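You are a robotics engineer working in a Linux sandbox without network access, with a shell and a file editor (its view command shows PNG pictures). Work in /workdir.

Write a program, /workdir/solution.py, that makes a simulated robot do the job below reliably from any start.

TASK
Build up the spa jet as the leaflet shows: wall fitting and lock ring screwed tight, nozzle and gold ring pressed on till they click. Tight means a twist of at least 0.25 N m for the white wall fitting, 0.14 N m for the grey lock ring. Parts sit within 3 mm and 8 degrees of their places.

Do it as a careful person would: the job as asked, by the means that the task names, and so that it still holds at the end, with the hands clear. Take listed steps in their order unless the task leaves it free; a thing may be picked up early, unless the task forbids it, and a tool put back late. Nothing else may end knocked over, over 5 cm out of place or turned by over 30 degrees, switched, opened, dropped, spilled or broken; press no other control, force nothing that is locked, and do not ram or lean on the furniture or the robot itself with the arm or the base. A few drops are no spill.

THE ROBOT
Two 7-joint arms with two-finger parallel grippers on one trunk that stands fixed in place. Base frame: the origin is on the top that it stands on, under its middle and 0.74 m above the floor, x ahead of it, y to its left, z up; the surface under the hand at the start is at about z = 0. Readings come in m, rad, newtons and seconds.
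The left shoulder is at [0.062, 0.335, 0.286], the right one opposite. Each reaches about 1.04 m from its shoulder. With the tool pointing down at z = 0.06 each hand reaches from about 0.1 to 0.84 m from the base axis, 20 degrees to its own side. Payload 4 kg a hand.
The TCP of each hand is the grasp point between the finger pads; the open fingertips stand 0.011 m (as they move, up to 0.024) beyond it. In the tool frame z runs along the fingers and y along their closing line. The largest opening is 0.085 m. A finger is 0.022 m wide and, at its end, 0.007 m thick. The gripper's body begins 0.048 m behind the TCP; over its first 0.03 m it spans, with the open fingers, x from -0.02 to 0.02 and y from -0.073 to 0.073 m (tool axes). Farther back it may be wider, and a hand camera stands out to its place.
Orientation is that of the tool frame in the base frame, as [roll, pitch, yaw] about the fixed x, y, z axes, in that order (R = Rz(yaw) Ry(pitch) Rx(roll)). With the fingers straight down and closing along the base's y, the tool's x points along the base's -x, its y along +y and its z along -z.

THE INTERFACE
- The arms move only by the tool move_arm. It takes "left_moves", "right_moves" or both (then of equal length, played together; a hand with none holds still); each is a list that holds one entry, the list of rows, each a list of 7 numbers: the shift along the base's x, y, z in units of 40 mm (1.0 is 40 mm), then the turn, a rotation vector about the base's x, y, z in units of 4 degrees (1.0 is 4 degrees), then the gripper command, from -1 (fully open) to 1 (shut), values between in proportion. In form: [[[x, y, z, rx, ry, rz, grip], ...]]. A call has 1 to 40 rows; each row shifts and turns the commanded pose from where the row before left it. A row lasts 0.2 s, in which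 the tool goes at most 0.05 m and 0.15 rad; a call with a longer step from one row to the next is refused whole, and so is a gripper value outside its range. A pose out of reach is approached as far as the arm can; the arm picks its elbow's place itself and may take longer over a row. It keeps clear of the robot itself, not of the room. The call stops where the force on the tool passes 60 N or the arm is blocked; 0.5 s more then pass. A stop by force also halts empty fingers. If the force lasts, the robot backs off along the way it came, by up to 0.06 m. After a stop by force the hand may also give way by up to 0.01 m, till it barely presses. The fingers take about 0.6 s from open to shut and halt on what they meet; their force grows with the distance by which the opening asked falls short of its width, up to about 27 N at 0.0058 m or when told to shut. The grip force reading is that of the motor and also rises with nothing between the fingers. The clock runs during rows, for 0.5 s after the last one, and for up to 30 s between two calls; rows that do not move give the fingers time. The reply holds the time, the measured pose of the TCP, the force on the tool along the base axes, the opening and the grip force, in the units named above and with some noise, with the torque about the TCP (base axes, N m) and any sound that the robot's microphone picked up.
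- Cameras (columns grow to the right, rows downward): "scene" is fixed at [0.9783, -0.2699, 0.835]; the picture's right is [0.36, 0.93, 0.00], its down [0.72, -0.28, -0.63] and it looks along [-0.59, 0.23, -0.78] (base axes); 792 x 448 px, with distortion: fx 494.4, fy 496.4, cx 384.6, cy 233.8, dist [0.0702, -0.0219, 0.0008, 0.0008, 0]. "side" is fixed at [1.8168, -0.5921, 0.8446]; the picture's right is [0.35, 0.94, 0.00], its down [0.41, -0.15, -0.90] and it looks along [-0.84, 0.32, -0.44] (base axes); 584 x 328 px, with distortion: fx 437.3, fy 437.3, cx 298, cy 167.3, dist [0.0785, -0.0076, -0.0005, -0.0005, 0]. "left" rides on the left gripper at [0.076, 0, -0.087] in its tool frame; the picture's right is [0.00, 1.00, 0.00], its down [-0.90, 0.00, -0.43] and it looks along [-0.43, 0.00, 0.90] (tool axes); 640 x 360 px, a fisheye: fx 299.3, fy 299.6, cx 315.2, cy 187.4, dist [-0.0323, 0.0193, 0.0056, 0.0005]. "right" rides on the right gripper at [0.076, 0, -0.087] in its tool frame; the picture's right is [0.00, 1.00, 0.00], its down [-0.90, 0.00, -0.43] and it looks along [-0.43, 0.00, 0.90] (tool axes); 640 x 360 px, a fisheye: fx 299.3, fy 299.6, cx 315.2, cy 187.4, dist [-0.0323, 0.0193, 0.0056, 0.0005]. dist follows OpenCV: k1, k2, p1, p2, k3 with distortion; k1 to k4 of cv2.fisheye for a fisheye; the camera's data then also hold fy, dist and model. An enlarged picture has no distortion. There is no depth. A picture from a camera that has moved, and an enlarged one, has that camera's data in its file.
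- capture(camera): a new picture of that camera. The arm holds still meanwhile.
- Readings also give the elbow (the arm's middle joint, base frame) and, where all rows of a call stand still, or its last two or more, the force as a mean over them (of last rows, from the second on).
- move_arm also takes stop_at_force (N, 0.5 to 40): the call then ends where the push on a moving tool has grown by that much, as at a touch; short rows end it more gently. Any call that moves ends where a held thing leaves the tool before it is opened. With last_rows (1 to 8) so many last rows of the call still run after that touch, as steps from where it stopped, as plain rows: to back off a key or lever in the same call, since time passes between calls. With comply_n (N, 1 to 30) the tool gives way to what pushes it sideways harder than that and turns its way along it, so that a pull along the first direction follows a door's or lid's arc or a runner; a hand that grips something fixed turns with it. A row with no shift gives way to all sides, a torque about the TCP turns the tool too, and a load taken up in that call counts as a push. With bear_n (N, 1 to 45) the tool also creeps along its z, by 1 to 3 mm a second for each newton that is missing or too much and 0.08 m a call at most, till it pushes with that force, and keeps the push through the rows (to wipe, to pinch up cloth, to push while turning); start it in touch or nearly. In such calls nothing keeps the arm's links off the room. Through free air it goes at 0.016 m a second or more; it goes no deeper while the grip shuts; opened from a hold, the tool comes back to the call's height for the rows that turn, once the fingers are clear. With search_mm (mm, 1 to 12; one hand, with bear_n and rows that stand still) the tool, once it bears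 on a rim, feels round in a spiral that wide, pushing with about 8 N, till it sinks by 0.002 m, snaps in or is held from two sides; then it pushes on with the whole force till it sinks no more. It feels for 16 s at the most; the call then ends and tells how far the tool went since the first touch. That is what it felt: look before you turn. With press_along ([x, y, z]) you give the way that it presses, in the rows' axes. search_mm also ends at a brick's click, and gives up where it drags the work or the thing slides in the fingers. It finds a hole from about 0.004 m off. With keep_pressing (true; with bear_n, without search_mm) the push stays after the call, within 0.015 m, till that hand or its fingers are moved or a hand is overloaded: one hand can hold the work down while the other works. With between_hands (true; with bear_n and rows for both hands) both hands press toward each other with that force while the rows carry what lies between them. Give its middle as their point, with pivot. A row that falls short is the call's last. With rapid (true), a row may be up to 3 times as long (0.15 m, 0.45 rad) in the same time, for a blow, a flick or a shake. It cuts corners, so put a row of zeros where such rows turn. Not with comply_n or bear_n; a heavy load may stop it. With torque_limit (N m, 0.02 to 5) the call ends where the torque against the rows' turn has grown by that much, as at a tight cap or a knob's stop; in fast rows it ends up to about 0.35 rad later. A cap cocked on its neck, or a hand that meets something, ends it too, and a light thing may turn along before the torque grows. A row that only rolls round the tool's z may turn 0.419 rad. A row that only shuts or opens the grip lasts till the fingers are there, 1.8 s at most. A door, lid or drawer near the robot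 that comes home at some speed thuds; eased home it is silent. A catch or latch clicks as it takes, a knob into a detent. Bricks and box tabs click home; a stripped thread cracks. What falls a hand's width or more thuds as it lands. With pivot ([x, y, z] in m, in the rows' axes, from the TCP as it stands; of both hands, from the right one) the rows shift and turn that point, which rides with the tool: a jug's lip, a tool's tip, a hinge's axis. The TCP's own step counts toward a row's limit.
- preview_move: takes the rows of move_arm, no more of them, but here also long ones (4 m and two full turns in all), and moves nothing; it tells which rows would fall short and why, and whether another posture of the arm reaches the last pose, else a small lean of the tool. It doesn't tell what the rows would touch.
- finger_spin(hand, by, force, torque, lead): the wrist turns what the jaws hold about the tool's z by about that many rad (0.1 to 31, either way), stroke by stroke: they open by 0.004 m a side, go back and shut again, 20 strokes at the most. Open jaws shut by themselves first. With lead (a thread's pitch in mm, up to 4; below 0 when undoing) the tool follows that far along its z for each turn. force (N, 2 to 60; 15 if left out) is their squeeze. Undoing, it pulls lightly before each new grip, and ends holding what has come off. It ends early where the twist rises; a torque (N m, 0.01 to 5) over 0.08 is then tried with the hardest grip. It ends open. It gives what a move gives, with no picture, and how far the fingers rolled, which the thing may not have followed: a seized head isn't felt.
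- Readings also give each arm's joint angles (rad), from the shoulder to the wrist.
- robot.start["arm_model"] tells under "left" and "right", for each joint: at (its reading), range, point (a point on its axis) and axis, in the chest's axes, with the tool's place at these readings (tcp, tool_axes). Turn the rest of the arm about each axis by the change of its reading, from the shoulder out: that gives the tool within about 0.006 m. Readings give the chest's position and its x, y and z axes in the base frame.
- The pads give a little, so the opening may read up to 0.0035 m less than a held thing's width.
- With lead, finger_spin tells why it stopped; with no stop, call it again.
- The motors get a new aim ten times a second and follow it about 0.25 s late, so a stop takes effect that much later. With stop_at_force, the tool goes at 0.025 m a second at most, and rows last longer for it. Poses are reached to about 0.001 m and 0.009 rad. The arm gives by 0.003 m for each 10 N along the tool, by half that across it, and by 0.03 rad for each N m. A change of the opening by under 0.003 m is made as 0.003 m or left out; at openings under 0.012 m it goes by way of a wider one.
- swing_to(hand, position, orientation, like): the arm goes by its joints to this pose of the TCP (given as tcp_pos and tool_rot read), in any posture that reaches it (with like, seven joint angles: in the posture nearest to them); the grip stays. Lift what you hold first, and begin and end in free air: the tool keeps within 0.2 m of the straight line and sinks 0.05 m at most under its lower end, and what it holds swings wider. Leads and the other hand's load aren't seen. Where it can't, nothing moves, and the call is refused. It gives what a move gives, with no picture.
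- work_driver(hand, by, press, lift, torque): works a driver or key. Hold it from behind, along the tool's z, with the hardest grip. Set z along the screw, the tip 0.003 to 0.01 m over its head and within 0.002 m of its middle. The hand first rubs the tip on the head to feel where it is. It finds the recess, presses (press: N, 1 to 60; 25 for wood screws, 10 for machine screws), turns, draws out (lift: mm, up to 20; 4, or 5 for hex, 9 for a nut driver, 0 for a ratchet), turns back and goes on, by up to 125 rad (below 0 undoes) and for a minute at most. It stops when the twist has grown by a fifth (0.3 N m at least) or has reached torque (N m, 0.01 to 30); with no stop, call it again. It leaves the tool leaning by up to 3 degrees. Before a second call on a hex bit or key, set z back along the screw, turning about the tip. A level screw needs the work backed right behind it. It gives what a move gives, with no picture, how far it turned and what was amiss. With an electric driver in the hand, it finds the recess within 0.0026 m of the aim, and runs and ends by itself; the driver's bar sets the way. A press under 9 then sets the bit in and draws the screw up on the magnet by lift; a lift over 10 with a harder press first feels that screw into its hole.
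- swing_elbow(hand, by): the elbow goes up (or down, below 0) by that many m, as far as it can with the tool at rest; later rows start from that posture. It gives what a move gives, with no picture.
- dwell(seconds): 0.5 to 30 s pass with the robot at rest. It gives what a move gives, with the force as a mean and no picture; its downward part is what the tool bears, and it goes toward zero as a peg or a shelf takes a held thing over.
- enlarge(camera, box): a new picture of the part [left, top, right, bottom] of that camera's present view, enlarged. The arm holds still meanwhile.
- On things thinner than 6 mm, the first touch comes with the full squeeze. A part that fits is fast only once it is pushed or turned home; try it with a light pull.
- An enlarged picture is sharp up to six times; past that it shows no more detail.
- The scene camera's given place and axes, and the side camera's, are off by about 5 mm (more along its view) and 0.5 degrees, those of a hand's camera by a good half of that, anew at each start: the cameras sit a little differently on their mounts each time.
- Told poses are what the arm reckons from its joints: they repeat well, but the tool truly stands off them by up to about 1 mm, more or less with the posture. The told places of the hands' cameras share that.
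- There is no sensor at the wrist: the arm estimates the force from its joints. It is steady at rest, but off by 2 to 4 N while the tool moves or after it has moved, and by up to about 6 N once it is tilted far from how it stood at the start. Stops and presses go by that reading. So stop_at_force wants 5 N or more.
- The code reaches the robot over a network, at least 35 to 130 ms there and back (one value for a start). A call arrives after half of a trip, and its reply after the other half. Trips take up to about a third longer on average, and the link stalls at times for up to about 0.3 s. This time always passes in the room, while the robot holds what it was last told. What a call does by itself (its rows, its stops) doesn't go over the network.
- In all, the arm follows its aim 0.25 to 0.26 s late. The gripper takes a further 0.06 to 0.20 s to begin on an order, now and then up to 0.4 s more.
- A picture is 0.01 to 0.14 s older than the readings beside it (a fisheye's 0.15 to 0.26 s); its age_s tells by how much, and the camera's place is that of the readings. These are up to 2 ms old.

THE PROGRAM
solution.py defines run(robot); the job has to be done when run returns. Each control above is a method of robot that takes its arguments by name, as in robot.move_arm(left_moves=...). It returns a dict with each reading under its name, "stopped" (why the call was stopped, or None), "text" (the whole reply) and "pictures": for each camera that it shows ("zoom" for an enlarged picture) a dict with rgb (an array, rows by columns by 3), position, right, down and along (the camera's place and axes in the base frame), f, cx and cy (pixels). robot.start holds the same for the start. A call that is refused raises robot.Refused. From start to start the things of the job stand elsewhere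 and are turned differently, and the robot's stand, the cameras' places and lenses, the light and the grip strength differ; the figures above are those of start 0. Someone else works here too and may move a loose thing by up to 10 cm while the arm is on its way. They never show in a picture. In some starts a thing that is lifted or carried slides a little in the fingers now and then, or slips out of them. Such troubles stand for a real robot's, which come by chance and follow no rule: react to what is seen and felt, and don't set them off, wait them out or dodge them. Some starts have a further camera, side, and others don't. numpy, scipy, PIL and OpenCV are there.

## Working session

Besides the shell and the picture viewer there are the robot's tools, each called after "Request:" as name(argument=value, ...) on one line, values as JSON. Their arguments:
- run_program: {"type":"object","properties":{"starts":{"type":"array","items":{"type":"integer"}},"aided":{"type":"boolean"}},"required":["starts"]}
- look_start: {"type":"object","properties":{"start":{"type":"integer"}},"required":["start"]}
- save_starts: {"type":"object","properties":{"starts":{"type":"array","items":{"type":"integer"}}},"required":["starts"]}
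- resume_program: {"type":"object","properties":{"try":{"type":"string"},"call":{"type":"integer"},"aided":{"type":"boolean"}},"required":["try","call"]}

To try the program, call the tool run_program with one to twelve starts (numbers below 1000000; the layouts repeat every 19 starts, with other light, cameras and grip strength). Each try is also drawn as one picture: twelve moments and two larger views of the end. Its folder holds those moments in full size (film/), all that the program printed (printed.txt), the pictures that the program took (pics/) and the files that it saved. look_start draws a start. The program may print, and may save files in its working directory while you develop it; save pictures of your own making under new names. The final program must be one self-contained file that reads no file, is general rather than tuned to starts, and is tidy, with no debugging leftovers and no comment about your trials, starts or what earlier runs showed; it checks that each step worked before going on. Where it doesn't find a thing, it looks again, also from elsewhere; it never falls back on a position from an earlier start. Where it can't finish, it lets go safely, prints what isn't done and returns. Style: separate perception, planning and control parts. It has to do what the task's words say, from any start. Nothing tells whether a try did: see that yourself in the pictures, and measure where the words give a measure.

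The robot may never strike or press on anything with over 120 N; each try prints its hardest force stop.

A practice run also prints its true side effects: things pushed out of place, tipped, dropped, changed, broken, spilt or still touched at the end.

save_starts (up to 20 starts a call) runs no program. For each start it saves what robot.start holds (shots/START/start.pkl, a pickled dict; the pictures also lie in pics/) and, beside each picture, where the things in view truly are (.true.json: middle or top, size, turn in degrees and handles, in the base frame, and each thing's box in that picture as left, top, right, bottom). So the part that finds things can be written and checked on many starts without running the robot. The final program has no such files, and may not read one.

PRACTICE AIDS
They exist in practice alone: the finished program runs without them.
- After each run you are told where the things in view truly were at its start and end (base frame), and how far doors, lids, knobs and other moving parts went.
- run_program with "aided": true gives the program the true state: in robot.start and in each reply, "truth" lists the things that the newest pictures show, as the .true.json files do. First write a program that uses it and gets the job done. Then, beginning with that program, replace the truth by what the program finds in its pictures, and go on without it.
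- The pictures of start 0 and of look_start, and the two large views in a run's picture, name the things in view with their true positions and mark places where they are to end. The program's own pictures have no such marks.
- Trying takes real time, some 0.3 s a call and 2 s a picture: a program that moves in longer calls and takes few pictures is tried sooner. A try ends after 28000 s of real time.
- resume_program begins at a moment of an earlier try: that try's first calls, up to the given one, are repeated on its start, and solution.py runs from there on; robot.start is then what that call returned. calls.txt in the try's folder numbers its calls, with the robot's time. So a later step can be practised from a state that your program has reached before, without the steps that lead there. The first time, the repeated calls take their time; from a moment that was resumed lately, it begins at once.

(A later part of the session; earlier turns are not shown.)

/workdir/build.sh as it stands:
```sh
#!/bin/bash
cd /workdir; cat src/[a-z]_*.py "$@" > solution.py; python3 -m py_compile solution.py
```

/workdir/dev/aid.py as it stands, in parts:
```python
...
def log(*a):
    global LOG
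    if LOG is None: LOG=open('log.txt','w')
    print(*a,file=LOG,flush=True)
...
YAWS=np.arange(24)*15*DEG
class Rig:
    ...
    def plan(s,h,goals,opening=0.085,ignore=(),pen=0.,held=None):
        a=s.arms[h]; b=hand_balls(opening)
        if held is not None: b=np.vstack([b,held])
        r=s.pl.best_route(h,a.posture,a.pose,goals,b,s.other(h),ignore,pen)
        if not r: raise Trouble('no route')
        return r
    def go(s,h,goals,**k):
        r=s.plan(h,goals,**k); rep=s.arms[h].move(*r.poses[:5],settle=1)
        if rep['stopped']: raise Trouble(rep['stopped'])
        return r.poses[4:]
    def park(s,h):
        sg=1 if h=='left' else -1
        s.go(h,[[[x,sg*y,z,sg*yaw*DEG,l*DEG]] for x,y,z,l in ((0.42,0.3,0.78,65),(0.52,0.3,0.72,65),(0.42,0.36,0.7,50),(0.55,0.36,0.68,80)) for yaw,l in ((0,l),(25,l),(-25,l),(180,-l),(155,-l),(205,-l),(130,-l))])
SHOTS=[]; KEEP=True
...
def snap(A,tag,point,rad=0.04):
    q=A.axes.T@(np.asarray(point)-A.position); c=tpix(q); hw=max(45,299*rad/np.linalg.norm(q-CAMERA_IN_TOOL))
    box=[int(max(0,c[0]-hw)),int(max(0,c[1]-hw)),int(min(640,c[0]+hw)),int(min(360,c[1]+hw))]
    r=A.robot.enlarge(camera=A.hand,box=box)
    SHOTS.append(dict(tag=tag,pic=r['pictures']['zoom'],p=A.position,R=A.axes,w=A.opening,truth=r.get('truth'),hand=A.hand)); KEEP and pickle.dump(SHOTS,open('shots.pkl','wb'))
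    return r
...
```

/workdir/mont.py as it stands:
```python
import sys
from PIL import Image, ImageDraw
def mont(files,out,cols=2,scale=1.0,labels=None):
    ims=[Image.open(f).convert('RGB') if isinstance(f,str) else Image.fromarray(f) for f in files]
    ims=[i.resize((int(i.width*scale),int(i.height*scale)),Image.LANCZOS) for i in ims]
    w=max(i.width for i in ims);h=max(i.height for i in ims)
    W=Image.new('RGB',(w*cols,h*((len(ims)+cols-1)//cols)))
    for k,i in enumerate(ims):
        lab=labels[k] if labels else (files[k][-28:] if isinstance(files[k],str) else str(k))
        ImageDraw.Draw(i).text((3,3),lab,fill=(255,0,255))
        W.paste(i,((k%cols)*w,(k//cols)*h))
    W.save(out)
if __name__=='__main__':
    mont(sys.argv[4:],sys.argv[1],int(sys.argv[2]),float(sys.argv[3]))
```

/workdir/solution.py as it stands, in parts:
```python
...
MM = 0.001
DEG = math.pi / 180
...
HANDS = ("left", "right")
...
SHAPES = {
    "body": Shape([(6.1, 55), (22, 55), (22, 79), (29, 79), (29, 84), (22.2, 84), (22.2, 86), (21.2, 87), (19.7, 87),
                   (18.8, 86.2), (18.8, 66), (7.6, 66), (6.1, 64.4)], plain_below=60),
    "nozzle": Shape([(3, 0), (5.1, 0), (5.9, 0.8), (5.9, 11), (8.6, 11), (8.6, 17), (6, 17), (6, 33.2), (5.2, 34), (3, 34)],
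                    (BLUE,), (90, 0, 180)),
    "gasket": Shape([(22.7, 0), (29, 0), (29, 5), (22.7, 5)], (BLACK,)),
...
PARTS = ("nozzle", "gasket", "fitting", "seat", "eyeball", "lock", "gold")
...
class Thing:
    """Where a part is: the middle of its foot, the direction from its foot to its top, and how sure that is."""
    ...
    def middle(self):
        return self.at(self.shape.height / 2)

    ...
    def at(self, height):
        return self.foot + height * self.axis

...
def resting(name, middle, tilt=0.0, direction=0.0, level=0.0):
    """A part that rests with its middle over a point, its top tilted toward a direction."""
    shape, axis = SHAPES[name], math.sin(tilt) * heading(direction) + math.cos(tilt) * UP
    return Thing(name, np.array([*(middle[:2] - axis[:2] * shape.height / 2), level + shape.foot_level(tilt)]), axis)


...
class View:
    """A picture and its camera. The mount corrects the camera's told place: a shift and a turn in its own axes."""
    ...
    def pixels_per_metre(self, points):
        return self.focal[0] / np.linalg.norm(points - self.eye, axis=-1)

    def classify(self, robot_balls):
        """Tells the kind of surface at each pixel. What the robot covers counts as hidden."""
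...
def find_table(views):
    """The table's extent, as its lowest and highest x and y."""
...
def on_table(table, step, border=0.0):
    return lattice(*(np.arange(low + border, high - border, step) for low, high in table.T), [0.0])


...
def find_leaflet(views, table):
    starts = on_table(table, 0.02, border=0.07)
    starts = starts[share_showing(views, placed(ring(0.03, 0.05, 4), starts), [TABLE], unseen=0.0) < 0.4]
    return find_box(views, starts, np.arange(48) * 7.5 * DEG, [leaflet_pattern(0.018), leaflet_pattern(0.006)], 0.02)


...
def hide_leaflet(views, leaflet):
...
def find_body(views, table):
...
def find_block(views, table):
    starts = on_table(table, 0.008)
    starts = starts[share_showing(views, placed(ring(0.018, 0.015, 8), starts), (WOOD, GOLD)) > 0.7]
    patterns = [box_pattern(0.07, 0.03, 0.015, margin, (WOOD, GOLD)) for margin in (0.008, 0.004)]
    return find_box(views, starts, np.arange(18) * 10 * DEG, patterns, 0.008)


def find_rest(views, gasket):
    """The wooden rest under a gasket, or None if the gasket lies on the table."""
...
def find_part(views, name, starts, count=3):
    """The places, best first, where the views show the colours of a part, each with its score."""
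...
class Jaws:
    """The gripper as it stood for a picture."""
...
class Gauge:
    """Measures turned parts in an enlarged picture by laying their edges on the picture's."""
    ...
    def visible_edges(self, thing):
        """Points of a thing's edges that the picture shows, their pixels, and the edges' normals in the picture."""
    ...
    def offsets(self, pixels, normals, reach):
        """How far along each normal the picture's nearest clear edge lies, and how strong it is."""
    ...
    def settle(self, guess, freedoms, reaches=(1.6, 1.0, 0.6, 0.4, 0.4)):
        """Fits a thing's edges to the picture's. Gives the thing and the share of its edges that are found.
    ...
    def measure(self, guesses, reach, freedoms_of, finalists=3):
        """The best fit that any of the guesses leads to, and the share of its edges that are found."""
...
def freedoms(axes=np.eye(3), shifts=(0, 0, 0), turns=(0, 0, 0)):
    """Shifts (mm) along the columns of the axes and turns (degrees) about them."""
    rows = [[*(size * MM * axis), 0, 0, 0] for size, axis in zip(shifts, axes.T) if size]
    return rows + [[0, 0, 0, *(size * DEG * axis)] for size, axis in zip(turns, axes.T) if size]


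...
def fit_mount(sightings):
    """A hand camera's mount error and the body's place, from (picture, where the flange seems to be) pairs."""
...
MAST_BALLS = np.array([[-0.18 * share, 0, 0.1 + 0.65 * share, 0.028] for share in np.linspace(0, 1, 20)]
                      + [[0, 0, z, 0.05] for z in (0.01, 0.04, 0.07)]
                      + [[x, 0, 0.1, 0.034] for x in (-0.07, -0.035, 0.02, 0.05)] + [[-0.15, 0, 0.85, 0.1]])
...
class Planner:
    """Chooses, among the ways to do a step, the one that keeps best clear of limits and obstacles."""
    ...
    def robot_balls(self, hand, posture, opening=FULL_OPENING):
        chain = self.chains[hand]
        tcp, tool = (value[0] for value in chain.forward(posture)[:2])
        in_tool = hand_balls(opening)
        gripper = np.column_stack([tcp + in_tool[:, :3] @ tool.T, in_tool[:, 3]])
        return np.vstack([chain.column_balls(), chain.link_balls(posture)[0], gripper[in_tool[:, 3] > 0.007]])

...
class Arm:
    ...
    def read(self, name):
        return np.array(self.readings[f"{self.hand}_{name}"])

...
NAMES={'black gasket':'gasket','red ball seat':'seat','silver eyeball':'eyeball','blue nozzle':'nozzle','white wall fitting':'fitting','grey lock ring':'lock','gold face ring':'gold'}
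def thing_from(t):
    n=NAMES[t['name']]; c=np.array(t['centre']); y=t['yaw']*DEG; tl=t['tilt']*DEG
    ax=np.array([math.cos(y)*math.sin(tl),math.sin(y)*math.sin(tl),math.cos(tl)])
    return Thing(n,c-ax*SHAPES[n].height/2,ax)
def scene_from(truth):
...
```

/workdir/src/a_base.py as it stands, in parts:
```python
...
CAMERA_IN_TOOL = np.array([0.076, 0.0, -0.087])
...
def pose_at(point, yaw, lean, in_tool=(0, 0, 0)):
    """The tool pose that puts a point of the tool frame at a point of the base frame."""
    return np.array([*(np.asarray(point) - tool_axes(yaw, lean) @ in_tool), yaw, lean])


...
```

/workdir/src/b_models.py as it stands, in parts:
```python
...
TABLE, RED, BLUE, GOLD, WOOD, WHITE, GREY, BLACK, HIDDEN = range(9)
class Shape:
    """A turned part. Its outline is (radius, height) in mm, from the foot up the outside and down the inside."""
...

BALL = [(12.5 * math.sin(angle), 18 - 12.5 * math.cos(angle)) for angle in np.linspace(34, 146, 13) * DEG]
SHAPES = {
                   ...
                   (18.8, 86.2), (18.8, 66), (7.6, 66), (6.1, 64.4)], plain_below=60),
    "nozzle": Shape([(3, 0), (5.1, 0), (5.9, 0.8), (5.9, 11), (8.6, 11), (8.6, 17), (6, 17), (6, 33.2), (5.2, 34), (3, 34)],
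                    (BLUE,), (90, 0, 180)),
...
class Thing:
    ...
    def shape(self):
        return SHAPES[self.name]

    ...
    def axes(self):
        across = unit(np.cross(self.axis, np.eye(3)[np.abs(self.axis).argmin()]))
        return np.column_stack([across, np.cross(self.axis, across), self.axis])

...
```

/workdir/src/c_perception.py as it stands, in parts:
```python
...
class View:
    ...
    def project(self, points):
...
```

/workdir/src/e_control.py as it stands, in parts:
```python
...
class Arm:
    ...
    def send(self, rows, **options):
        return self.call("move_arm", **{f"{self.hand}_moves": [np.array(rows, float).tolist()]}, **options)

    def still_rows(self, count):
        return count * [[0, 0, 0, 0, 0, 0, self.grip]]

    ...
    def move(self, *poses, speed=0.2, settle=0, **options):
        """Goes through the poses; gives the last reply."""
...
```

```bash
cd /workdir && cat > dev/ov.py <<'EOF'
import sys; sys.path.insert(0,'/workdir')
from mont import mont
def overlay(g,things,crop=True):
    im=g.view.rgb.copy(); allp=[]
    for t in things:
        P,px,n=g.visible_edges(t)
        if not len(px): continue
        d=g.view.pixels_per_metre(t.middle)*MM; o,s=g.offsets(px,n,0.6*d); allp.append(px)
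        for p,oo,ss in zip(px,o,s): cv2.circle(im,tuple(np.round(p*16).astype(int)),22,(0,255,0) if abs(oo/d)<0.35 and ss>1 else (255,0,255),-1,cv2.LINE_AA,4)
    if crop and allp:
        px=np.vstack(allp); c=(px.min(0)+px.max(0))/2; r=(px.max(0)-px.min(0)).max()/2+20
        im=cv2.resize(cv2.getRectSubPix(im,(int(2*r),int(2*r)),tuple(map(float,c))),(400,400),interpolation=cv2.INTER_AREA)
    return im[::-1,::-1].copy()
def guesses(name,mid):
    out=[]
    for t in SHAPES[name].tilts:
        out+=[resting(name,mid,t,d) for d in (np.arange(24)*15*DEG if 0.1<t<3 else [0])]
    return out
EOF
cat > /tmp/t5.py <<'EOF'
exec(open('/workdir/solution.py').read()); exec(open('/workdir/dev/fake.py').read()); exec(open('/workdir/dev/ov.py').read())
np.set_printoptions(precision=1,suppress=True,linewidth=200)
D=pickle.load(open('runs/010_start18/data.pkl','rb')); sc=scene_from(D['start']['truth']); M={}; ims=[]
for h in HANDS:
    S=[]
    for s in D['cal']:
        if s['hand']!=h: continue
        g=Gauge(View(s['pic']),Jaws(s['p'],s['R'],s['w'])); t0=time.time()
        t,q=g.measure([Thing('body',np.array([*sc.body[:2],0]))],0.015,lambda t:freedoms(shifts=(5,5,5))); S.append((s['pic'],t.at(0.084))); print(h,t.foot*1e3,round(q,2),round(time.time()-t0,2))
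    ims.append(overlay(g,[t])); M[h],b,e=fit_mount(S); print(M[h]*1e3,b*1e3,sc.body*1e3,e)
for s in D['hover']:
    n=s['tag']; T=sc.things[n]; g=Gauge(View(s['pic'],M[s['hand']]),Jaws(s['p'],s['R'],s['w'])); t0=time.time()
    t,q=g.measure(guesses(n,T.middle+[0.005,-0.004,0]) if n!='gasket' else [T],0.012,resting_freedoms); print(n,(t.middle-T.middle)*1e3,round(t.tilt/DEG),round(q,2),round(time.time()-t0,2)); ims.append(overlay(g,[t]))
mont(ims[1:],'v/a.png',4,0.9)
pl=Planner(D['start'],sc); t0=time.time(); V=[]
for s in D['survey']:
    V.append(View(s['pic']).classify(np.vstack([MAST_BALLS]+[pl.robot_balls(h,np.array(s['q'][h+'_joint angles'])) for h in HANDS])))
tb=find_table(V); lf=find_leaflet(V,tb); hide_leaflet(V,lf); print(tb*1e3,(lf-sc.leaflet)*1e3)
print('body',(find_body(V,tb)-sc.body)*1e3,'block',(find_block(V,tb)-sc.block)*1e3,time.time()-t0)
for n in PARTS:
    print(n,[((p[:2]-sc.things[n].middle[:2])*1e3,round(q,2)) for p,q in find_part(V,n,on_table(tb,0.005))],round(time.time()-t0,1))
print(find_rest(V,sc.things['gasket'])*1e3,sc.rest*1e3)
EOF
python3 /tmp/t5.py
```

```text
left [238.9  47.7   1.8] 0.82 0.08
left [236.4  54.3   1.7] 0.8 0.07
left [230.3  52.2   1.7] 0.87 0.07
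[ 1.2 -4.5 -0.3  1.   5.6  2.4] [234.6  50. ] [  234.     50.  -1570.8] 0.6524020621412655
right [232.6  51.8   4.4] 0.76 0.07
right [236.6  52.3   4.3] 0.81 0.07
right [237.3  48.7   4.3] 0.87 0.07
[-1.6 -0.2  4.9 -2.5 -0.1  0.4] [235.   50.2] [  234.     50.  -1570.8] 0.31469885310348583
seat [ 0.8  0.4 -0.1] 0 0.99 0.19
eyeball [ 0.7 -0.5 -0. ] 0 0.84 0.19
nozzle [ 0.2  0.4 -0.3] 91 0.72 0.14
lock [ 0.3  0.3 -0.5] 0 0.81 0.23
gasket [ 1.   0.5 -0.7] 0 0.71 0.05
fitting [ 1.1 -0.1 -0.6] 0 0.69 0.62
gold [0.5 0.1 0.2] 0 0.75 0.28
[[-170. -630.]
 [ 710.  730.]] [   1.     1.5 6315.9]
body [   2.     3.  3156.1] block [ 3.7 -5.4  8.3] 1.5434167385101318
nozzle [(array([ 0. , -0.6]), np.float64(0.8))] 1.7
gasket [(array([ 4., -6.]), np.float64(0.27)), (array([ 486.8, -470.6]), np.float64(0.12))] 1.8
fitting [(array([-2.7,  1.3]), np.float64(0.8)), (array([-150.8, -177.9]), np.float64(0.8)), (array([ 230.5, -240.5]), np.float64(0.74))] 2.1
seat [(array([ 0.5, -2. ]), np.float64(0.8))] 2.2
eyeball [(array([-376.3, -300.7]), np.float64(0.8)), (array([-418.3, -366.3]), np.float64(0.75)), (array([ -25., -436.]), np.float64(0.7))] 2.6
lock [(array([-379. ,   56.7]), np.float64(0.8)), (array([-335.7,  129.3]), np.float64(0.75)), (array([-227.,  237.]), np.float64(0.68))] 2.8
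gold [(array([ 3., -8.]), np.float64(0.69)), (array([-15., -32.]), np.float64(0.26)), (array([ 0., 27.]), np.float64(0.34))] 3.0
[ 207.5  358.5 1236.3] [  204.   366. -1885.]
```

View /workdir/v/a.png

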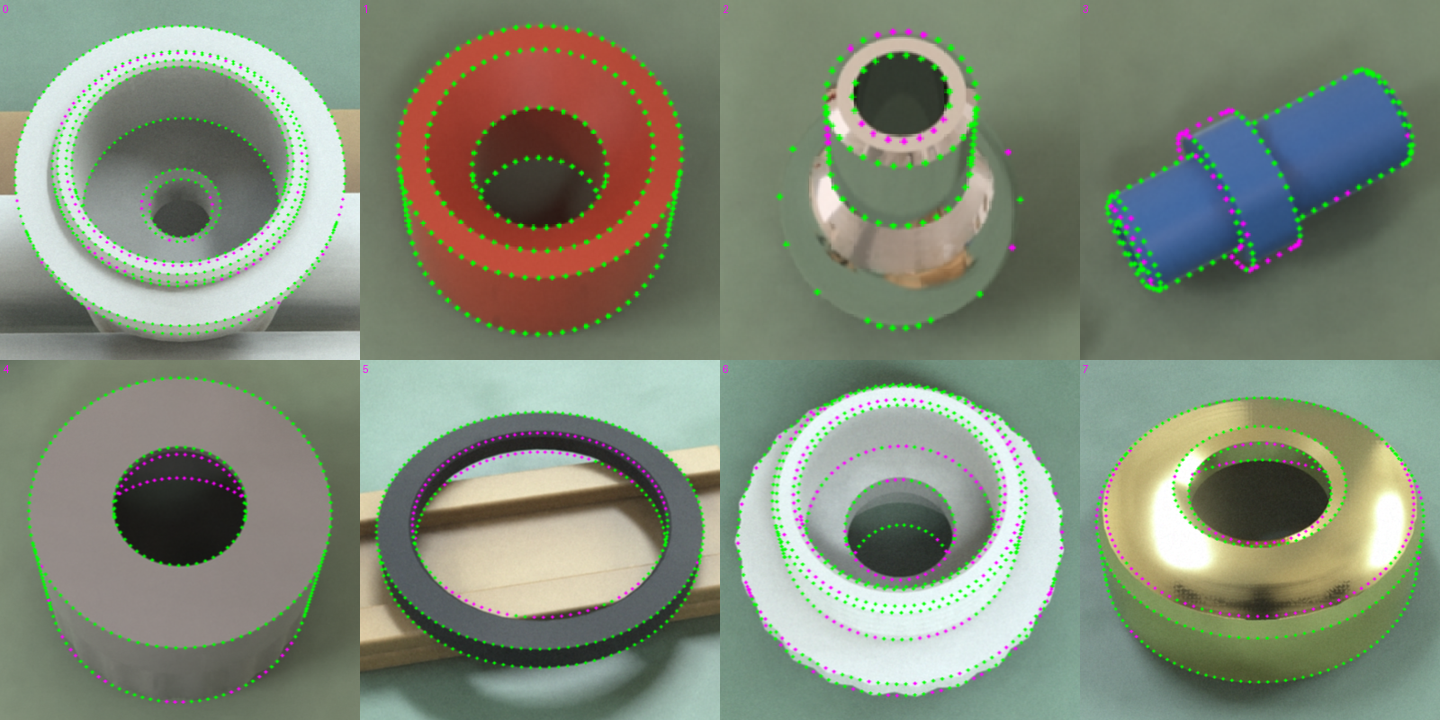

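```bash
cd /workdir && cat > dev/e7.py <<'EOF'
KEEP=False
def run(robot):
  sc=scene_from(robot.start['truth']); rig=Rig(robot,sc); D=dict(start=robot.start,survey=[],cal=[],hover=[],wide=[])
  try:
    rig.park('right')
    for h,s in (('left',1),('right',-1)):
        A=rig.arms[h]
        for xs,lean,z in (((0.2,0.24,0.28),-20*DEG,0.47),((0.5,0.45,0.4),5*DEG,0.5)):
            G=[[pose_at([x,y*s,z],0,lean,CAMERA_IN_TOOL)] for x in xs for y in (0.14,0.08,0)]
            try:
                rig.go(h,G,pen=np.arange(len(G))*0.3); A.send(A.still_rows(1))
                D['survey'].append(dict(pic=robot.capture(camera=h)['pictures'][h],hand=h,q=dict(A.readings))); log(h,np.round(A.pose,2))
            except Trouble as e: log('survey',h,xs,e)
        top=np.array([*sc.body[:2],0.084])
        for yaw,d in ((20,0.075),(110,0.04),(200,0.075),(280,0.04)):
            try: rig.go(h,[[pose_at(top,s*(yaw+e)*DEG,0,[0,0,d])] for e in (0,-20,20)],pen=np.array([0,.5,.5])); A.send(A.still_rows(1)); snap(A,'cal',top,0.042); D['cal'].append(SHOTS.pop())
            except Trouble as e: log('cal',h,yaw,e)
        for n,t in list(sc.things.items()):
            G=[];pen=[]; top=t.middle*[1,1,2]
            for lean in (0,-20,20,-35,35,-50):
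                for y in YAWS[::2]: G.append([pose_at(top,y,lean*DEG,[0,0,0.07])]); pen.append(abs(lean)*0.1)
            try: r=rig.plan(h,G,pen=np.array(pen))
            except Trouble as e: log(h,n,e); continue
            if r.cost>2.5 and (h=='left' or 'done'+n in D): continue
            log(h,n,round(r.cost,2),np.round(r.poses[-1],2)); A.move(*r.poses,settle=2)
            rr=robot.capture(camera=h); D['wide'].append(dict(pic=rr['pictures'][h],hand=h,q=dict(A.readings),tag=n,truth=rr['truth']))
            rr=snap(A,n,top,0.045); D['hover'].append(SHOTS.pop()); D['done'+n]=1
        rig.park(h)
    D['survey'].append(dict(pic=robot.capture(camera='scene')['pictures']['scene'],hand=None,q=dict(A.readings)))
  except Exception as e:
    import traceback; log(traceback.format_exc())
  pickle.dump(D,open('data.pkl','wb'))
EOF
./build.sh dev/aid.py dev/e7.py
```

```text
(no output)
```

Request:
run_program(starts=[20,21,23,25,28,30,35,36,37,38], aided=true)

```text
start 20: the program ran to its end; ended at 118 s after 73 calls; force stops 0; side effects: none; picture: runs/016_start20/film.png
truly, at the start (base frame, m): black gasket middle [0.144, 0.258, 0.011], turned -96.0 degrees; red ball seat middle [0.396, 0.117, 0.009], turned 67.0 degrees; silver eyeball middle [0.241, -0.136, 0.021], turned -42.0 degrees; blue nozzle middle [0.462, 0.299, 0.009], turned -80.0 degrees; white wall fitting middle [0.339, 0.299, 0.018], turned 74.0 degrees; grey lock ring middle [0.311, -0.198, 0.015], turned 19.0 degrees; gold face ring middle [0.061, -0.217, 0.009], turned 84.0 degrees; spa jet leaflet middle [0.577, 0.01, 0.133], turned -103.0 degrees; jet parts block middle [0.284, 0.19, 0.008], turned -90.0 degrees; gasket rest middle [0.144, 0.258, 0.004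], turned -96.0 degrees
truly, at the end (base frame, m): black gasket middle [0.144, 0.258, 0.011], turned -96.0 degrees; red ball seat middle [0.396, 0.117, 0.009], turned 67.0 degrees; silver eyeball middle [0.241, -0.136, 0.021], turned -42.0 degrees; blue nozzle middle [0.462, 0.299, 0.009], turned -80.0 degrees; white wall fitting middle [0.339, 0.299, 0.018], turned 74.0 degrees; grey lock ring middle [0.311, -0.198, 0.015], turned 19.0 degrees; gold face ring middle [0.061, -0.217, 0.009], turned 84.0 degrees

start 21: the program ran to its end; ended at 116 s after 79 calls; force stops 0; side effects: none; picture: runs/016_start21/film.png
truly, at the start (base frame, m): black gasket middle [0.174, 0.272, 0.011], turned -71.0 degrees; red ball seat middle [0.155, -0.025, 0.009], turned -178.0 degrees; silver eyeball middle [0.417, -0.054, 0.021], turned -28.0 degrees; blue nozzle middle [0.457, 0.334, 0.009], turned -151.0 degrees; white wall fitting middle [0.422, 0.098, 0.018], turned 12.0 degrees; grey lock ring middle [0.209, 0.038, 0.015], turned 86.0 degrees; gold face ring middle [0.362, -0.357, 0.009], turned 27.0 degrees; spa jet leaflet middle [0.607, 0.121, 0.133], turned -88.0 degrees; jet parts block middle [0.334, 0.24, 0.008], turned -90.0 degrees; gasket rest middle [0.174, 0.272, 0.004], turned -71.0 degrees
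truly, at the end (base frame, m): black gasket middle [0.174, 0.272, 0.011], turned -71.0 degrees; red ball seat middle [0.155, -0.025, 0.009], turned -178.0 degrees; silver eyeball middle [0.417, -0.054, 0.021], turned -28.0 degrees; blue nozzle middle [0.457, 0.334, 0.009], turned -151.0 degrees; white wall fitting middle [0.446, 0.004, 0.018], turned 12.0 degrees; grey lock ring middle [0.209, 0.038, 0.015], turned 86.0 degrees; gold face ring middle [0.362, -0.357, 0.009], turned 27.0 degrees

start 23: the program ran to its end; ended at 108 s after 73 calls; force stops 0; side effects: none; picture: runs/016_start23/film.png
truly, at the start (base frame, m): black gasket middle [0.26, -0.188, 0.011], turned -26.0 degrees; red ball seat middle [0.871, -0.02, 0.009], turned 150.0 degrees; silver eyeball middle [0.395, -0.14, 0.021], turned 23.0 degrees; blue nozzle middle [0.582, -0.132, 0.009], turned -120.0 degrees; white wall fitting middle [0.213, 0.089, 0.018], turned -62.0 degrees; grey lock ring middle [0.699, -0.035, 0.015], turned 65.0 degrees; gold face ring middle [0.665, -0.149, 0.009], turned -166.0 degrees; spa jet leaflet middle [0.512, 0.264, 0.133], turned 9.0 degrees; gasket rest middle [0.26, -0.188, 0.004], turned -26.0 degrees; jet parts block middle [0.31, -0.016, 0.008], turned 0.0 degrees
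truly, at the end (base frame, m): black gasket middle [0.26, -0.188, 0.011], turned -26.0 degrees; red ball seat middle [0.871, -0.02, 0.009], turned 150.0 degrees; silver eyeball middle [0.395, -0.14, 0.021], turned 23.0 degrees; blue nozzle middle [0.582, -0.132, 0.009], turned -120.0 degrees; white wall fitting middle [0.213, 0.089, 0.018], turned -62.0 degrees; grey lock ring middle [0.699, -0.035, 0.015], turned 65.0 degrees; gold face ring middle [0.665, -0.149, 0.009], turned -166.0 degrees

start 25: the program ran to its end; ended at 118 s after 71 calls; force stops 0; side effects: none; picture: runs/016_start25/film.png
truly, at the start (base frame, m): black gasket middle [0.293, 0.298, 0.011], turned -114.0 degrees; red ball seat middle [0.376, -0.085, 0.009], turned -76.0 degrees; silver eyeball middle [0.154, 0.29, 0.021], turned 2.0 degrees; blue nozzle middle [0.383, -0.015, 0.009], turned -141.0 degrees; white wall fitting middle [0.394, 0.097, 0.018], turned 153.0 degrees; grey lock ring middle [0.166, -0.004, 0.015], turned 144.0 degrees; gold face ring middle [0.252, -0.339, 0.009], turned 2.0 degrees; spa jet leaflet middle [0.585, 0.031, 0.133], turned -79.0 degrees; gasket rest middle [0.293, 0.298, 0.004], turned -114.0 degrees; jet parts block middle [0.284, 0.19, 0.008], turned -90.0 degrees
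truly, at the end (base frame, m): black gasket middle [0.293, 0.298, 0.011], turned -114.0 degrees; red ball seat middle [0.376, -0.085, 0.009], turned -76.0 degrees; silver eyeball middle [0.154, 0.29, 0.021], turned 2.0 degrees; blue nozzle middle [0.383, -0.015, 0.009], turned -141.0 degrees; white wall fitting middle [0.394, 0.097, 0.018], turned 153.0 degrees; grey lock ring middle [0.166, -0.004, 0.015], turned 144.0 degrees; gold face ring middle [0.252, -0.339, 0.009], turned 2.0 degrees

start 28: the program ran to its end; ended at 131 s after 77 calls; force stops 0; side effects: none; picture: runs/016_start28/film.png
truly, at the start (base frame, m): black gasket middle [0.157, -0.123, 0.011], turned 23.0 degrees; red ball seat middle [0.825, -0.123, 0.009], turned 10.0 degrees; silver eyeball middle [0.229, -0.12, 0.012], turned -109.0 degrees; blue nozzle middle [0.332, -0.017, 0.009], turned 160.0 degrees; white wall fitting middle [0.326, -0.161, 0.018], turned -47.0 degrees; grey lock ring middle [0.522, -0.189, 0.015], turned -79.0 degrees; gold face ring middle [0.681, -0.073, 0.009], turned 143.0 degrees; spa jet leaflet middle [0.414, 0.239, 0.133], turned 5.0 degrees; jet parts block middle [0.26, -0.016, 0.008], turned 0.0 degrees
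truly, at the end (base frame, m): black gasket middle [0.157, -0.123, 0.011], turned 23.0 degrees; red ball seat middle [0.825, -0.123, 0.009], turned 10.0 degrees; silver eyeball middle [0.229, -0.12, 0.012], turned -109.0 degrees; blue nozzle middle [0.332, -0.017, 0.009], turned 160.0 degrees; white wall fitting middle [0.326, -0.161, 0.018], turned -47.0 degrees; grey lock ring middle [0.522, -0.189, 0.015], turned -79.0 degrees; gold face ring middle [0.681, -0.073, 0.009], turned 143.0 degrees

start 30: the program ran to its end; ended at 114 s after 82 calls; force stops 0; side effects: none; picture: runs/016_start30/film.png
truly, at the start (base frame, m): black gasket middle [0.263, -0.063, 0.011], turned -3.0 degrees; red ball seat middle [0.519, 0.076, 0.009], turned 106.0 degrees; silver eyeball middle [0.395, -0.125, 0.021], turned 38.0 degrees; blue nozzle middle [0.672, -0.113, 0.009], turned -66.0 degrees; white wall fitting middle [0.48, -0.176, 0.018], turned -89.0 degrees; grey lock ring middle [0.621, -0.195, 0.015], turned 8.0 degrees; gold face ring middle [0.662, 0.074, 0.009], turned 60.0 degrees; spa jet leaflet middle [0.5, 0.251, 0.133], turned 6.0 degrees; jet parts block middle [0.41, -0.016, 0.008], turned 0.0 degrees; gasket rest middle [0.263, -0.063, 0.004], turned -3.0 degrees
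truly, at the end (base frame, m): black gasket middle [0.263, -0.063, 0.011], turned -3.0 degrees; red ball seat middle [0.519, 0.076, 0.009], turned 106.0 degrees; silver eyeball middle [0.395, -0.125, 0.021], turned 38.0 degrees; blue nozzle middle [0.672, -0.113, 0.009], turned -66.0 degrees; white wall fitting middle [0.48, -0.176, 0.018], turned -89.0 degrees; grey lock ring middle [0.621, -0.195, 0.015], turned 8.0 degrees; gold face ring middle [0.662, 0.074, 0.009], turned 60.0 degrees

start 35: the program ran to its end; ended at 116 s after 73 calls; force stops 0; side effects: none; picture: runs/016_start35/film.png
truly, at the start (base frame, m): black gasket middle [0.28, -0.003, 0.011], turned -5.0 degrees; red ball seat middle [0.978, 0.06, 0.009], turned 103.0 degrees; silver eyeball middle [0.299, -0.178, 0.021], turned 68.0 degrees; blue nozzle middle [0.623, 0.071, 0.009], turned -107.0 degrees; white wall fitting middle [0.568, -0.191, 0.018], turned 1.0 degrees; grey lock ring middle [0.51, 0.077, 0.015], turned 45.0 degrees; gold face ring middle [0.906, 0.044, 0.009], turned 164.0 degrees; spa jet leaflet middle [0.611, 0.239, 0.133], turned 2.0 degrees; jet parts block middle [0.41, -0.016, 0.008], turned 0.0 degrees; gasket rest middle [0.28, -0.003, 0.004], turned -5.0 degrees
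truly, at the end (base frame, m): black gasket middle [0.28, -0.003, 0.011], turned -5.0 degrees; red ball seat middle [0.978, 0.06, 0.009], turned 103.0 degrees; silver eyeball middle [0.299, -0.178, 0.021], turned 68.0 degrees; blue nozzle middle [0.623, 0.071, 0.009], turned -107.0 degrees; white wall fitting middle [0.568, -0.191, 0.018], turned 1.0 degrees; grey lock ring middle [0.51, 0.077, 0.015], turned 45.0 degrees; gold face ring middle [0.906, 0.044, 0.009], turned 164.0 degrees

start 36: the program ran to its end; ended at 124 s after 80 calls; force stops 0; side effects: none; picture: runs/016_start36/film.png
truly, at the start (base frame, m): black gasket middle [0.121, -0.051, 0.011], turned -10.0 degrees; red ball seat middle [0.704, 0.08, 0.009], turned 99.0 degrees; silver eyeball middle [0.46, 0.108, 0.021], turned -116.0 degrees; blue nozzle middle [0.127, 0.045, 0.009], turned -11.0 degrees; white wall fitting middle [0.41, -0.142, 0.018], turned -82.0 degrees; grey lock ring middle [0.761, -0.141, 0.015], turned -68.0 degrees; gold face ring middle [0.528, -0.221, 0.009], turned -155.0 degrees; spa jet leaflet middle [0.541, 0.265, 0.133], turned 1.0 degrees; jet parts block middle [0.26, -0.016, 0.008], turned 0.0 degrees
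truly, at the end (base frame, m): black gasket middle [0.121, -0.051, 0.011], turned -10.0 degrees; red ball seat middle [0.704, 0.08, 0.009], turned 99.0 degrees; silver eyeball middle [0.46, 0.108, 0.021], turned -116.0 degrees; blue nozzle middle [0.127, 0.045, 0.009], turned -11.0 degrees; white wall fitting middle [0.41, -0.142, 0.018], turned -82.0 degrees; grey lock ring middle [0.761, -0.141, 0.015], turned -68.0 degrees; gold face ring middle [0.528, -0.221, 0.009], turned -155.0 degrees

start 37: the program ran to its end; ended at 131 s after 72 calls; force stops 0; side effects: none; picture: runs/016_start37/film.png
truly, at the start (base frame, m): black gasket middle [0.204, 0.366, 0.011], turned -108.0 degrees; red ball seat middle [0.042, -0.148, 0.009], turned -141.0 degrees; silver eyeball middle [0.316, 0.318, 0.021], turned 78.0 degrees; blue nozzle middle [0.314, -0.051, 0.009], turned -31.0 degrees; white wall fitting middle [0.059, 0.121, 0.018], turned 58.0 degrees; grey lock ring middle [0.287, -0.118, 0.015], turned 102.0 degrees; gold face ring middle [0.204, -0.363, 0.009], turned 169.0 degrees; spa jet leaflet middle [0.514, -0.044, 0.133], turned -100.0 degrees; jet parts block middle [0.234, 0.24, 0.008], turned -90.0 degrees; gasket rest middle [0.204, 0.366, 0.004], turned -108.0 degrees
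truly, at the end (base frame, m): black gasket middle [0.204, 0.366, 0.011], turned -108.0 degrees; red ball seat middle [0.042, -0.148, 0.009], turned -141.0 degrees; silver eyeball middle [0.316, 0.318, 0.021], turned 78.0 degrees; blue nozzle middle [0.314, -0.051, 0.009], turned -31.0 degrees; white wall fitting middle [0.059, 0.121, 0.018], turned 58.0 degrees; grey lock ring middle [0.287, -0.118, 0.015], turned 102.0 degrees; gold face ring middle [0.204, -0.363, 0.009], turned 169.0 degrees

start 38: the program ran to its end; ended at 115 s after 82 calls; force stops 0; side effects: none; picture: runs/016_start38/film.png
truly, at the start (base frame, m): black gasket middle [0.157, -0.121, 0.011], turned 10.0 degrees; red ball seat middle [0.501, -0.16, 0.009], turned -139.0 degrees; silver eyeball middle [0.382, -0.119, 0.021], turned 43.0 degrees; blue nozzle middle [0.396, 0.126, 0.009], turned -115.0 degrees; white wall fitting middle [0.156, 0.074, 0.018], turned -98.0 degrees; grey lock ring middle [0.631, 0.025, 0.015], turned 102.0 degrees; gold face ring middle [0.726, -0.006, 0.009], turned 83.0 degrees; spa jet leaflet middle [0.498, 0.283, 0.133], turned 6.0 degrees; jet parts block middle [0.26, -0.016, 0.008], turned 0.0 degrees
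truly, at the end (base frame, m): black gasket middle [0.157, -0.121, 0.011], turned 10.0 degrees; red ball seat middle [0.501, -0.16, 0.009], turned -139.0 degrees; silver eyeball middle [0.382, -0.119, 0.021], turned 43.0 degrees; blue nozzle middle [0.396, 0.126, 0.009], turned -115.0 degrees; white wall fitting middle [0.156, 0.074, 0.018], turned -98.0 degrees; grey lock ring middle [0.631, 0.025, 0.015], turned 102.0 degrees; gold face ring middle [0.726, -0.006, 0.009], turned 83.0 degrees
```

```bash
cd /workdir && for d in runs/016*; do echo $d $(grep -E "no route|Error|Trouble" $d/log.txt | tr '\n' ';'); done
```

```text
runs/016_start20
runs/016_start21
runs/016_start23
runs/016_start25 cal left 280 no route;
runs/016_start28
runs/016_start30
runs/016_start35
runs/016_start36
runs/016_start37
runs/016_start38
```

```bash
cd /workdir && cat > dev/data.py <<'EOF'
exec(open('/workdir/solution.py').read()); exec(open('/workdir/dev/fake.py').read()); exec(open('/workdir/dev/ov.py').read())
np.set_printoptions(precision=1,suppress=True,linewidth=200)
def datasets(verbose=False):
    for f in sorted(glob.glob('/workdir/runs/01[06]*/data.pkl')):
        D=pickle.load(open(f,'rb')); D['id']=f.split('/')[-2][4:]; sc=D['sc']=scene_from(D['start']['truth']); D['M']={}; D['B']={}
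        for h in HANDS:
            S=[]
            for s in D['cal']:
                if s['hand']!=h: continue
                g=Gauge(View(s['pic']),Jaws(s['p'],s['R'],s['w']))
                t,q=g.measure([Thing('body',np.array([*sc.body[:2],0]))],0.015,lambda t:freedoms(shifts=(5,5,5))); S.append((s['pic'],t.at(0.084))); s['q']=q
            D['M'][h],D['B'][h],e=fit_mount(S)
            if verbose: print(D['id'],h,D['M'][h]*1e3,(D['B'][h]-sc.body[:2])*1e3,round(e,1),[round(s['q'],2) for s in D['cal'] if s['hand']==h])
        yield D
EOF
cat > /tmp/t6.py <<'EOF'
exec(open('/workdir/dev/data.py').read())
F={}
for D in datasets(True):
    for s in D['hover']+D['cal']:
        n=s['tag']; g=Gauge(View(s['pic'],D['M'][s['hand']]),Jaws(s['p'],s['R'],s['w']))
        if n=='cal': n='body'; t,q=g.settle(Thing('body',np.array([*D['B'][s['hand']],0])),freedoms(shifts=(1,1,0.1)))
        else:
            T=[thing_from(t) for t in s['truth'] if NAMES.get(t['name'])==n]
            if not T: continue
            T=T[0]
            if np.linalg.norm(T.middle-D['sc'].things[n].middle)>0.005: continue
            t,q=g.measure(guesses(n,T.middle+[0.005,-0.004,0]) if n!='gasket' else [T],0.012,resting_freedoms)
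            if np.linalg.norm(t.middle-T.middle)>0.002 or abs(t.tilt-T.tilt)>0.1 or q<0.55: print(D['id'],n,(t.middle-T.middle)*1e3,round(t.tilt/DEG),round(q,2)); continue
        F.setdefault(n,[]).append((s,D['M'][s['hand']],t.foot,t.axis,q))
pickle.dump(F,open('/tmp/F.pkl','wb'))
for n,v in F.items(): print(n,len(v),np.percentile([x[-1] for x in v],[0,10,50,90])*100)
EOF
python3 /tmp/t6.py
```

```text
start18 left [ 1.2 -4.5 -0.3  1.   5.6  2.4] [ 0.6 -0. ] 0.7 [0.82, 0.8, 0.87]
start18 right [-1.6 -0.2  4.9 -2.5 -0.1  0.4] [1.  0.2] 0.3 [0.76, 0.81, 0.87]
start20 left [ 0.4  1.7  0.  -1.  -0.7  0. ] [-0.2  0.4] 1.0 [0.8, 0.81, 0.83, 0.81]
start20 right [ 2.3  1.9 -2.   7.2  1.9  0.3] [-0.4  0.8] 0.7 [0.82, 0.85, 0.88, 0.81]
start21 left [ 1.8 -2.3  3.1  0.7 -0.5 -0.5] [0.2 0.6] 0.7 [0.82, 0.83, 0.88, 0.83]
start21 right [ 0.7  2.8  3.3  0.8 -1.9 -1.3] [ 0.3 -0.2] 0.7 [0.8, 0.85, 0.86, 0.8]
start23 left [-3.3 -0.3  0.5  1.9 -1.4  0.1] [ 0.9 -0.1] 0.5 [0.83, 0.81, 0.84, 0.87]
start23 right [-3.5 -1.8  2.5  0.6  4.   2.6] [ 0.2 -0.6] 6.7 [0.83, 0.47, 0.83, 0.44]
start25 left [-1.1  0.4  5.4  0.  -7.5 -3. ] [ 0.3 -0.3] 4.8 [0.82, 0.49, 0.86]
start25 right [ 1.1  4.2  2.2 -1.  -1.2 -0.9] [ 0.4 -0.2] 0.3 [0.78, 0.83, 0.83, 0.81]
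start28 left [ 3.1  0.2  0.7 -0.1  0.8 -0.3] [ 0.7 -0. ] 0.8 [0.85, 0.82, 0.84, 0.89]
start28 right [-0.5 -1.4  1.2  4.8  2.1  0.9] [ 0.3 -0.2] 0.6 [0.88, 0.88, 0.83, 0.83]
start30 left [-1.3  0.3  4.5  0.8 -1.9 -0.5] [ 0.4 -0.2] 0.5 [0.79, 0.78, 0.82, 0.87]
start30 right [-0.1  0.9 -3.9  6.  -0.9  0.4] [ 0.1 -0.5] 3.3 [0.83, 0.47, 0.8, 0.81]
start35 left [ 0.9 -1.1  1.5  0.2 -0.3 -0.3] [0.2 0.5] 0.5 [0.82, 0.81, 0.83, 0.86]
start35 right [ 2.8 -1.  -1.1  5.1  0.7 -0.3] [0.7 0.4] 0.4 [0.84, 0.86, 0.84, 0.82]
start35 seat [1.8 0.6 0.9] 0 0.97
start35 gold [2.9 0.7 0.8] 0 0.72
start36 left [-0.4 -0.7 -1.3 -3.7  1.6  0.9] [-0.1  0.2] 0.7 [0.83, 0.81, 0.82, 0.88]
start36 right [ 2.9  2.8 -3.1  0.8  0.7  0.1] [-0.3  0.8] 4.9 [0.86, 0.54, 0.79, 0.79]
start37 left [-0.6  1.9  5.2 -2.   0.4  0.3] [-0.2  0.5] 0.3 [0.84, 0.86, 0.89, 0.86]
start37 right [-2.5 -1.6  3.3 -0.2 11.6  6.1] [-0.6  0.1] 4.1 [0.85, 0.53, 0.88, 0.5]
start38 left [ 1.   1.  -0.6 -0.2 -2.2 -1.3] [-0.4 -0.9] 0.7 [0.85, 0.82, 0.84, 0.89]
start38 right [-1.1  0.6  5.5 -7.4 -2.8 -2.1] [ 0.2 -0.4] 4.7 [0.87, 0.49, 0.84, 0.49]
seat 15 [97.2 97.9 98.4 98.8]
eyeball 20 [71.3 75.8 84.2 88.9]
nozzle 20 [65.9 66.7 72.8 85.1]
lock 20 [74.8 79.  81.4 83.2]
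gasket 17 [71.1 73.  83.7 86.9]
fitting 18 [65.  66.2 70.5 73.4]
gold 14 [57.8 62.1 72.8 78.6]
body 85 [48.9 67.3 82.4 87.3]
```

```bash
cd /workdir && sed -i "s/t,q=g.measure(\[Thing('body',np.array(\[\*sc.body\[:2\],0\]))\],0.015,lambda t:freedoms(shifts=(5,5,5)))/t,q=g.measure([Thing('body',np.array([*sc.body[:2],z*MM])) for z in (-9,-6,-3,0,3,6,9)],0.015,lambda t:freedoms(shifts=(5,5,5)))/" dev/data.py && python3 /tmp/t6.py | awk '{if ($0 ~ /left|right/) {split($0,a,"] "); printf "%s;", a[3]} else print}' && cat > /tmp/t7.py <<'EOF'
exec(open('/workdir/dev/data.py').read())
F=pickle.load(open('/tmp/F.pkl','rb'))
# evidence map over (r,z) for each shape, with the present model's visibility
def rz(n,rs,zs):
    tot=np.zeros((len(zs),len(rs))); cnt=tot.copy()+1e-6
    for s,M,foot,axis,q in F[n][:14]:
        t=Thing(n,foot,axis); g=Gauge(View(s['pic'],M)); gx=cv2.Sobel(g.image,-1,1,0)/8; gy=cv2.Sobel(g.image,-1,0,1)/8
        ang=np.arange(48)*2*np.pi/48; rad=np.column_stack([np.cos(ang),np.sin(ang),0*ang])@t.axes.T
        P=foot+zs[:,None,None,None]*axis+rs[None,:,None,None]*rad; uv=g.view.project(P); tg=g.view.project(P+1e-5*np.cross(axis,rad))-uv; tg/=np.linalg.norm(tg,axis=-1,keepdims=True)
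        u=uv.reshape(len(zs),-1,2).astype(np.float32); a=cv2.remap(gx,u[...,0],u[...,1],1).reshape(*uv.shape[:-1],3); b=cv2.remap(gy,u[...,0],u[...,1],1).reshape(a.shape)
        e=np.linalg.norm(a*tg[...,1:2]-b*tg[...,0:1],axis=-1); e=np.maximum(e-1.5*np.linalg.norm(a*tg[...,0:1]+b*tg[...,1:2],axis=-1),0)
        tot+=(e/(e+2.5)).mean(-1); cnt+=1
    return tot/cnt
for n in ('gasket','fitting','eyeball','lock','gold','nozzle','seat'):
    sh=SHAPES[n]; rs=np.arange(2*MM,sh.radius+1.5*MM,0.15*MM); zs=np.arange(-1.5*MM,sh.height+2*MM,0.25*MM); M=rz(n,rs,zs)
    mx=cv2.dilate(M,np.ones((7,5))); I=sorted(np.argwhere(M==mx),key=lambda i:-M[tuple(i)])[:11]
    print(n,[(round(float(rs[j])*1e3,1),round(float(zs[i])*1e3,1),round(float(M[i,j]),2)) for i,j in I])
EOF
python3 /tmp/t7.py
```

```text
0.7 [0.82, 0.8, 0.87];0.3 [0.77, 0.82, 0.87];1.0 [0.8, 0.81, 0.83, 0.81];0.7 [0.82, 0.85, 0.88, 0.82];0.7 [0.82, 0.84, 0.88, 0.83];0.7 [0.8, 0.86, 0.86, 0.8];0.5 [0.83, 0.81, 0.84, 0.88];0.8 [0.83, 0.86, 0.83, 0.81];0.3 [0.83, 0.85, 0.86];0.3 [0.79, 0.83, 0.83, 0.81];0.8 [0.85, 0.83, 0.84, 0.89];0.6 [0.88, 0.89, 0.83, 0.84];0.5 [0.8, 0.78, 0.82, 0.87];0.2 [0.82, 0.85, 0.8, 0.81];0.5 [0.82, 0.81, 0.84, 0.86];0.4 [0.84, 0.86, 0.84, 0.82];start35 seat [1.8 0.6 0.9] 0 0.97
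start35 gold [2.9 0.7 0.8] 0 0.72
0.7 [0.83, 0.81, 0.82, 0.88];0.5 [0.85, 0.85, 0.79, 0.79];0.3 [0.85, 0.87, 0.89, 0.87];0.5 [0.85, 0.88, 0.88, 0.87];0.7 [0.85, 0.83, 0.84, 0.89];0.7 [0.88, 0.89, 0.85, 0.84];seat 15 [97.6 97.8 98.2 98.9]
eyeball 20 [71.3 77.5 84.6 89.4]
nozzle 20 [64.8 67.4 74.8 85.6]
lock 20 [75.3 78.9 81.  83.5]
gasket 17 [71.1 73.1 83.4 87.1]
fitting 18 [67.1 68.9 71.4 73.9]
gold 14 [58.1 63.  75.4 78.5]
body 85 [76.1 79.9 83.6 87.5]
gasket [(29.0, 5.0, 0.84), (22.7, 4.0, 0.75), (22.4, 1.5, 0.71), (23.4, 5.0, 0.67), (21.3, 6.8, 0.46), (29.0, 0.0, 0.45), (20.1, 6.0, 0.39), (20.3, 0.5, 0.35), (18.6, -1.2, 0.34), (19.8, 3.5, 0.33), (18.9, 1.2, 0.32)]
fitting [(9.3, 20.7, 0.87), (16.4, 33.5, 0.86), (28.2, 20.5, 0.77), (8.6, 17.2, 0.75), (20.6, 33.8, 0.69), (17.1, 35.5, 0.67), (9.5, 14.5, 0.64), (19.5, 35.0, 0.6), (15.3, 36.0, 0.55), (21.2, 24.7, 0.52), (18.9, 28.7, 0.51)]
eyeball [(4.4, 43.0, 0.88), (6.9, 42.0, 0.66), (5.9, 43.0, 0.66), (6.0, 39.2, 0.5), (6.9, 28.0, 0.46), (2.6, 38.8, 0.38), (9.2, 21.5, 0.37), (5.1, 22.8, 0.36), (10.5, 21.2, 0.33), (12.3, 16.2, 0.32), (8.7, 33.5, 0.32)]
lock [(11.0, 29.5, 0.94), (24.9, 29.5, 0.78), (9.3, 24.2, 0.36), (6.3, 17.0, 0.27), (25.2, 2.0, 0.26), (6.9, 18.5, 0.26), (5.7, 15.8, 0.26), (5.4, 14.8, 0.26), (4.7, 13.3, 0.25), (19.7, 12.2, 0.24), (3.8, 11.3, 0.23)]
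gold [(12.3, 16.5, 0.88), (27.6, 14.8, 0.82), (15.0, 17.8, 0.75), (12.6, 11.3, 0.65), (28.8, 11.8, 0.65), (28.8, -0.5, 0.42), (29.9, 4.5, 0.36), (13.7, 19.8, 0.34), (19.8, 9.3, 0.32), (26.1, 8.2, 0.31), (16.1, 9.5, 0.3)]
nozzle [(2.9, -0.2, 0.58), (4.5, -0.2, 0.54), (5.7, 0.8, 0.45), (5.3, 33.8, 0.45), (5.7, 33.5, 0.45), (8.1, 11.3, 0.43), (8.1, 17.2, 0.37), (6.0, 11.0, 0.28), (2.0, 13.8, 0.27), (3.8, 15.5, 0.21), (6.2, 17.0, 0.21)]
seat [(7.7, 13.0, 0.87), (16.1, 18.0, 0.85), (12.8, 18.0, 0.75), (16.1, 1.2, 0.42), (15.5, -1.5, 0.4), (6.9, 2.5, 0.4), (5.1, 6.0, 0.39), (9.3, 9.0, 0.39), (14.7, 14.0, 0.37), (16.2, 11.5, 0.34), (8.3, -1.5, 0.33)]
```

```bash
cd /workdir && python3 - <<'EOF'
s=open('src/b_models.py').read()
a=s.index('    "nozzle": Shape('); b=s.index('}\nFLANGE')
s=s[:a]+'''    "nozzle": Shape([(3, 0), (4.7, 0), (5.8, 1), (5.8, 11.2), (8.2, 11.2), (8.2, 17.2), (6, 17.2), (6, 33.2), (5.2, 34),
                     (3, 34)], (BLUE,), (90, 0, 180)),
    "gasket": Shape([(23.4, 0), (29, 0), (29, 5), (23.4, 5), (22.6, 4.1), (22.6, 0.9)], (BLACK,)),
    "fitting": Shape([(15, 0), (17, 0), (18, 1), (18, 14), (28.2, 14), (28.2, 20.5), (20.6, 20.5), (20.6, 33.9), (19.6, 35),
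                      (17.2, 35), (16.4, 33.7), (16.4, 20.7), (9.4, 20.7), (9.4, 14.5), (15, 14.5)],
                     (WHITE,), (0, 180, 53, 119)),
    "seat": Shape([(7.7, 0), (15.3, 0), (16.05, 0.9), (16.05, 18), (12.8, 18), (7.7, 13)], (RED,), (0, 180, 90)),
    "eyeball": Shape([(4.4, 0), (6.9, 0), *BALL, (6.9, 41.5), (5.9, 42.5), (4.4, 42.5)],
                     (WHITE, GREY, BLACK, WOOD, GOLD), (0, 103, 180, 68)),
    "lock": Shape([(21, 0), (25, 0), (25, 29.5), (11, 29.5), (13, 24), (21, 18)], (GREY,), (0, 180, 90)),
    "gold": Shape([(25.3, 0), (28.9, 0), (28.9, 11.8), (27.6, 14.8), (15, 17.8), (12.4, 16.5), (12.4, 11.3), (25.3, 11.3)],
                  (GOLD,), (0, 180, 90)),
'''+s[b:]
s=s.replace("18 - 12.5 * math.cos(angle)","17.3 - 12.5 * math.cos(angle)")
open('src/b_models.py','w').write(s)
EOF
./build.sh dev/aid.py; python3 /tmp/t6.py | tail -8
cat > /tmp/t8.py <<'EOF'
exec(open('/workdir/dev/data.py').read())
COL=np.uint8([(0,90,0),(255,0,0),(0,0,255),(255,255,0),(170,100,30),(255,255,255),(140,140,170),(0,0,0),(90,0,90)])
ims=[]
for f,i in (('016_start30',1),('016_start37',0),('016_start25',2),('016_start28',0)):
    D=pickle.load(open(f'runs/{f}/data.pkl','rb')); sc=scene_from(D['start']['truth']); pl=Planner(D['start'],sc); s=D['survey'][i]
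    v=View(s['pic']).classify(np.vstack([MAST_BALLS]+[pl.robot_balls(h,np.array(s['q'][h+'_joint angles'])) for h in HANDS])); hide_leaflet([v],sc.leaflet)
    ims+=[v.rgb[:300,80:560],COL[v.kinds][:300,80:560]]
mont(ims,'v/a.png',2,1)
EOF
python3 /tmp/t8.py
```

```text
seat 15 [97.  97.4 98.2 98.8]
eyeball 20 [80.9 84.  94.1 96.6]
nozzle 20 [75.5 79.1 87.7 92.4]
lock 20 [78.1 83.5 86.  88.7]
gasket 17 [92.5 93.3 95.6 97.6]
fitting 18 [78.1 79.6 82.5 84.9]
gold 14 [86.5 87.9 93.5 96.2]
body 85 [76.1 79.9 83.6 87.5]
```

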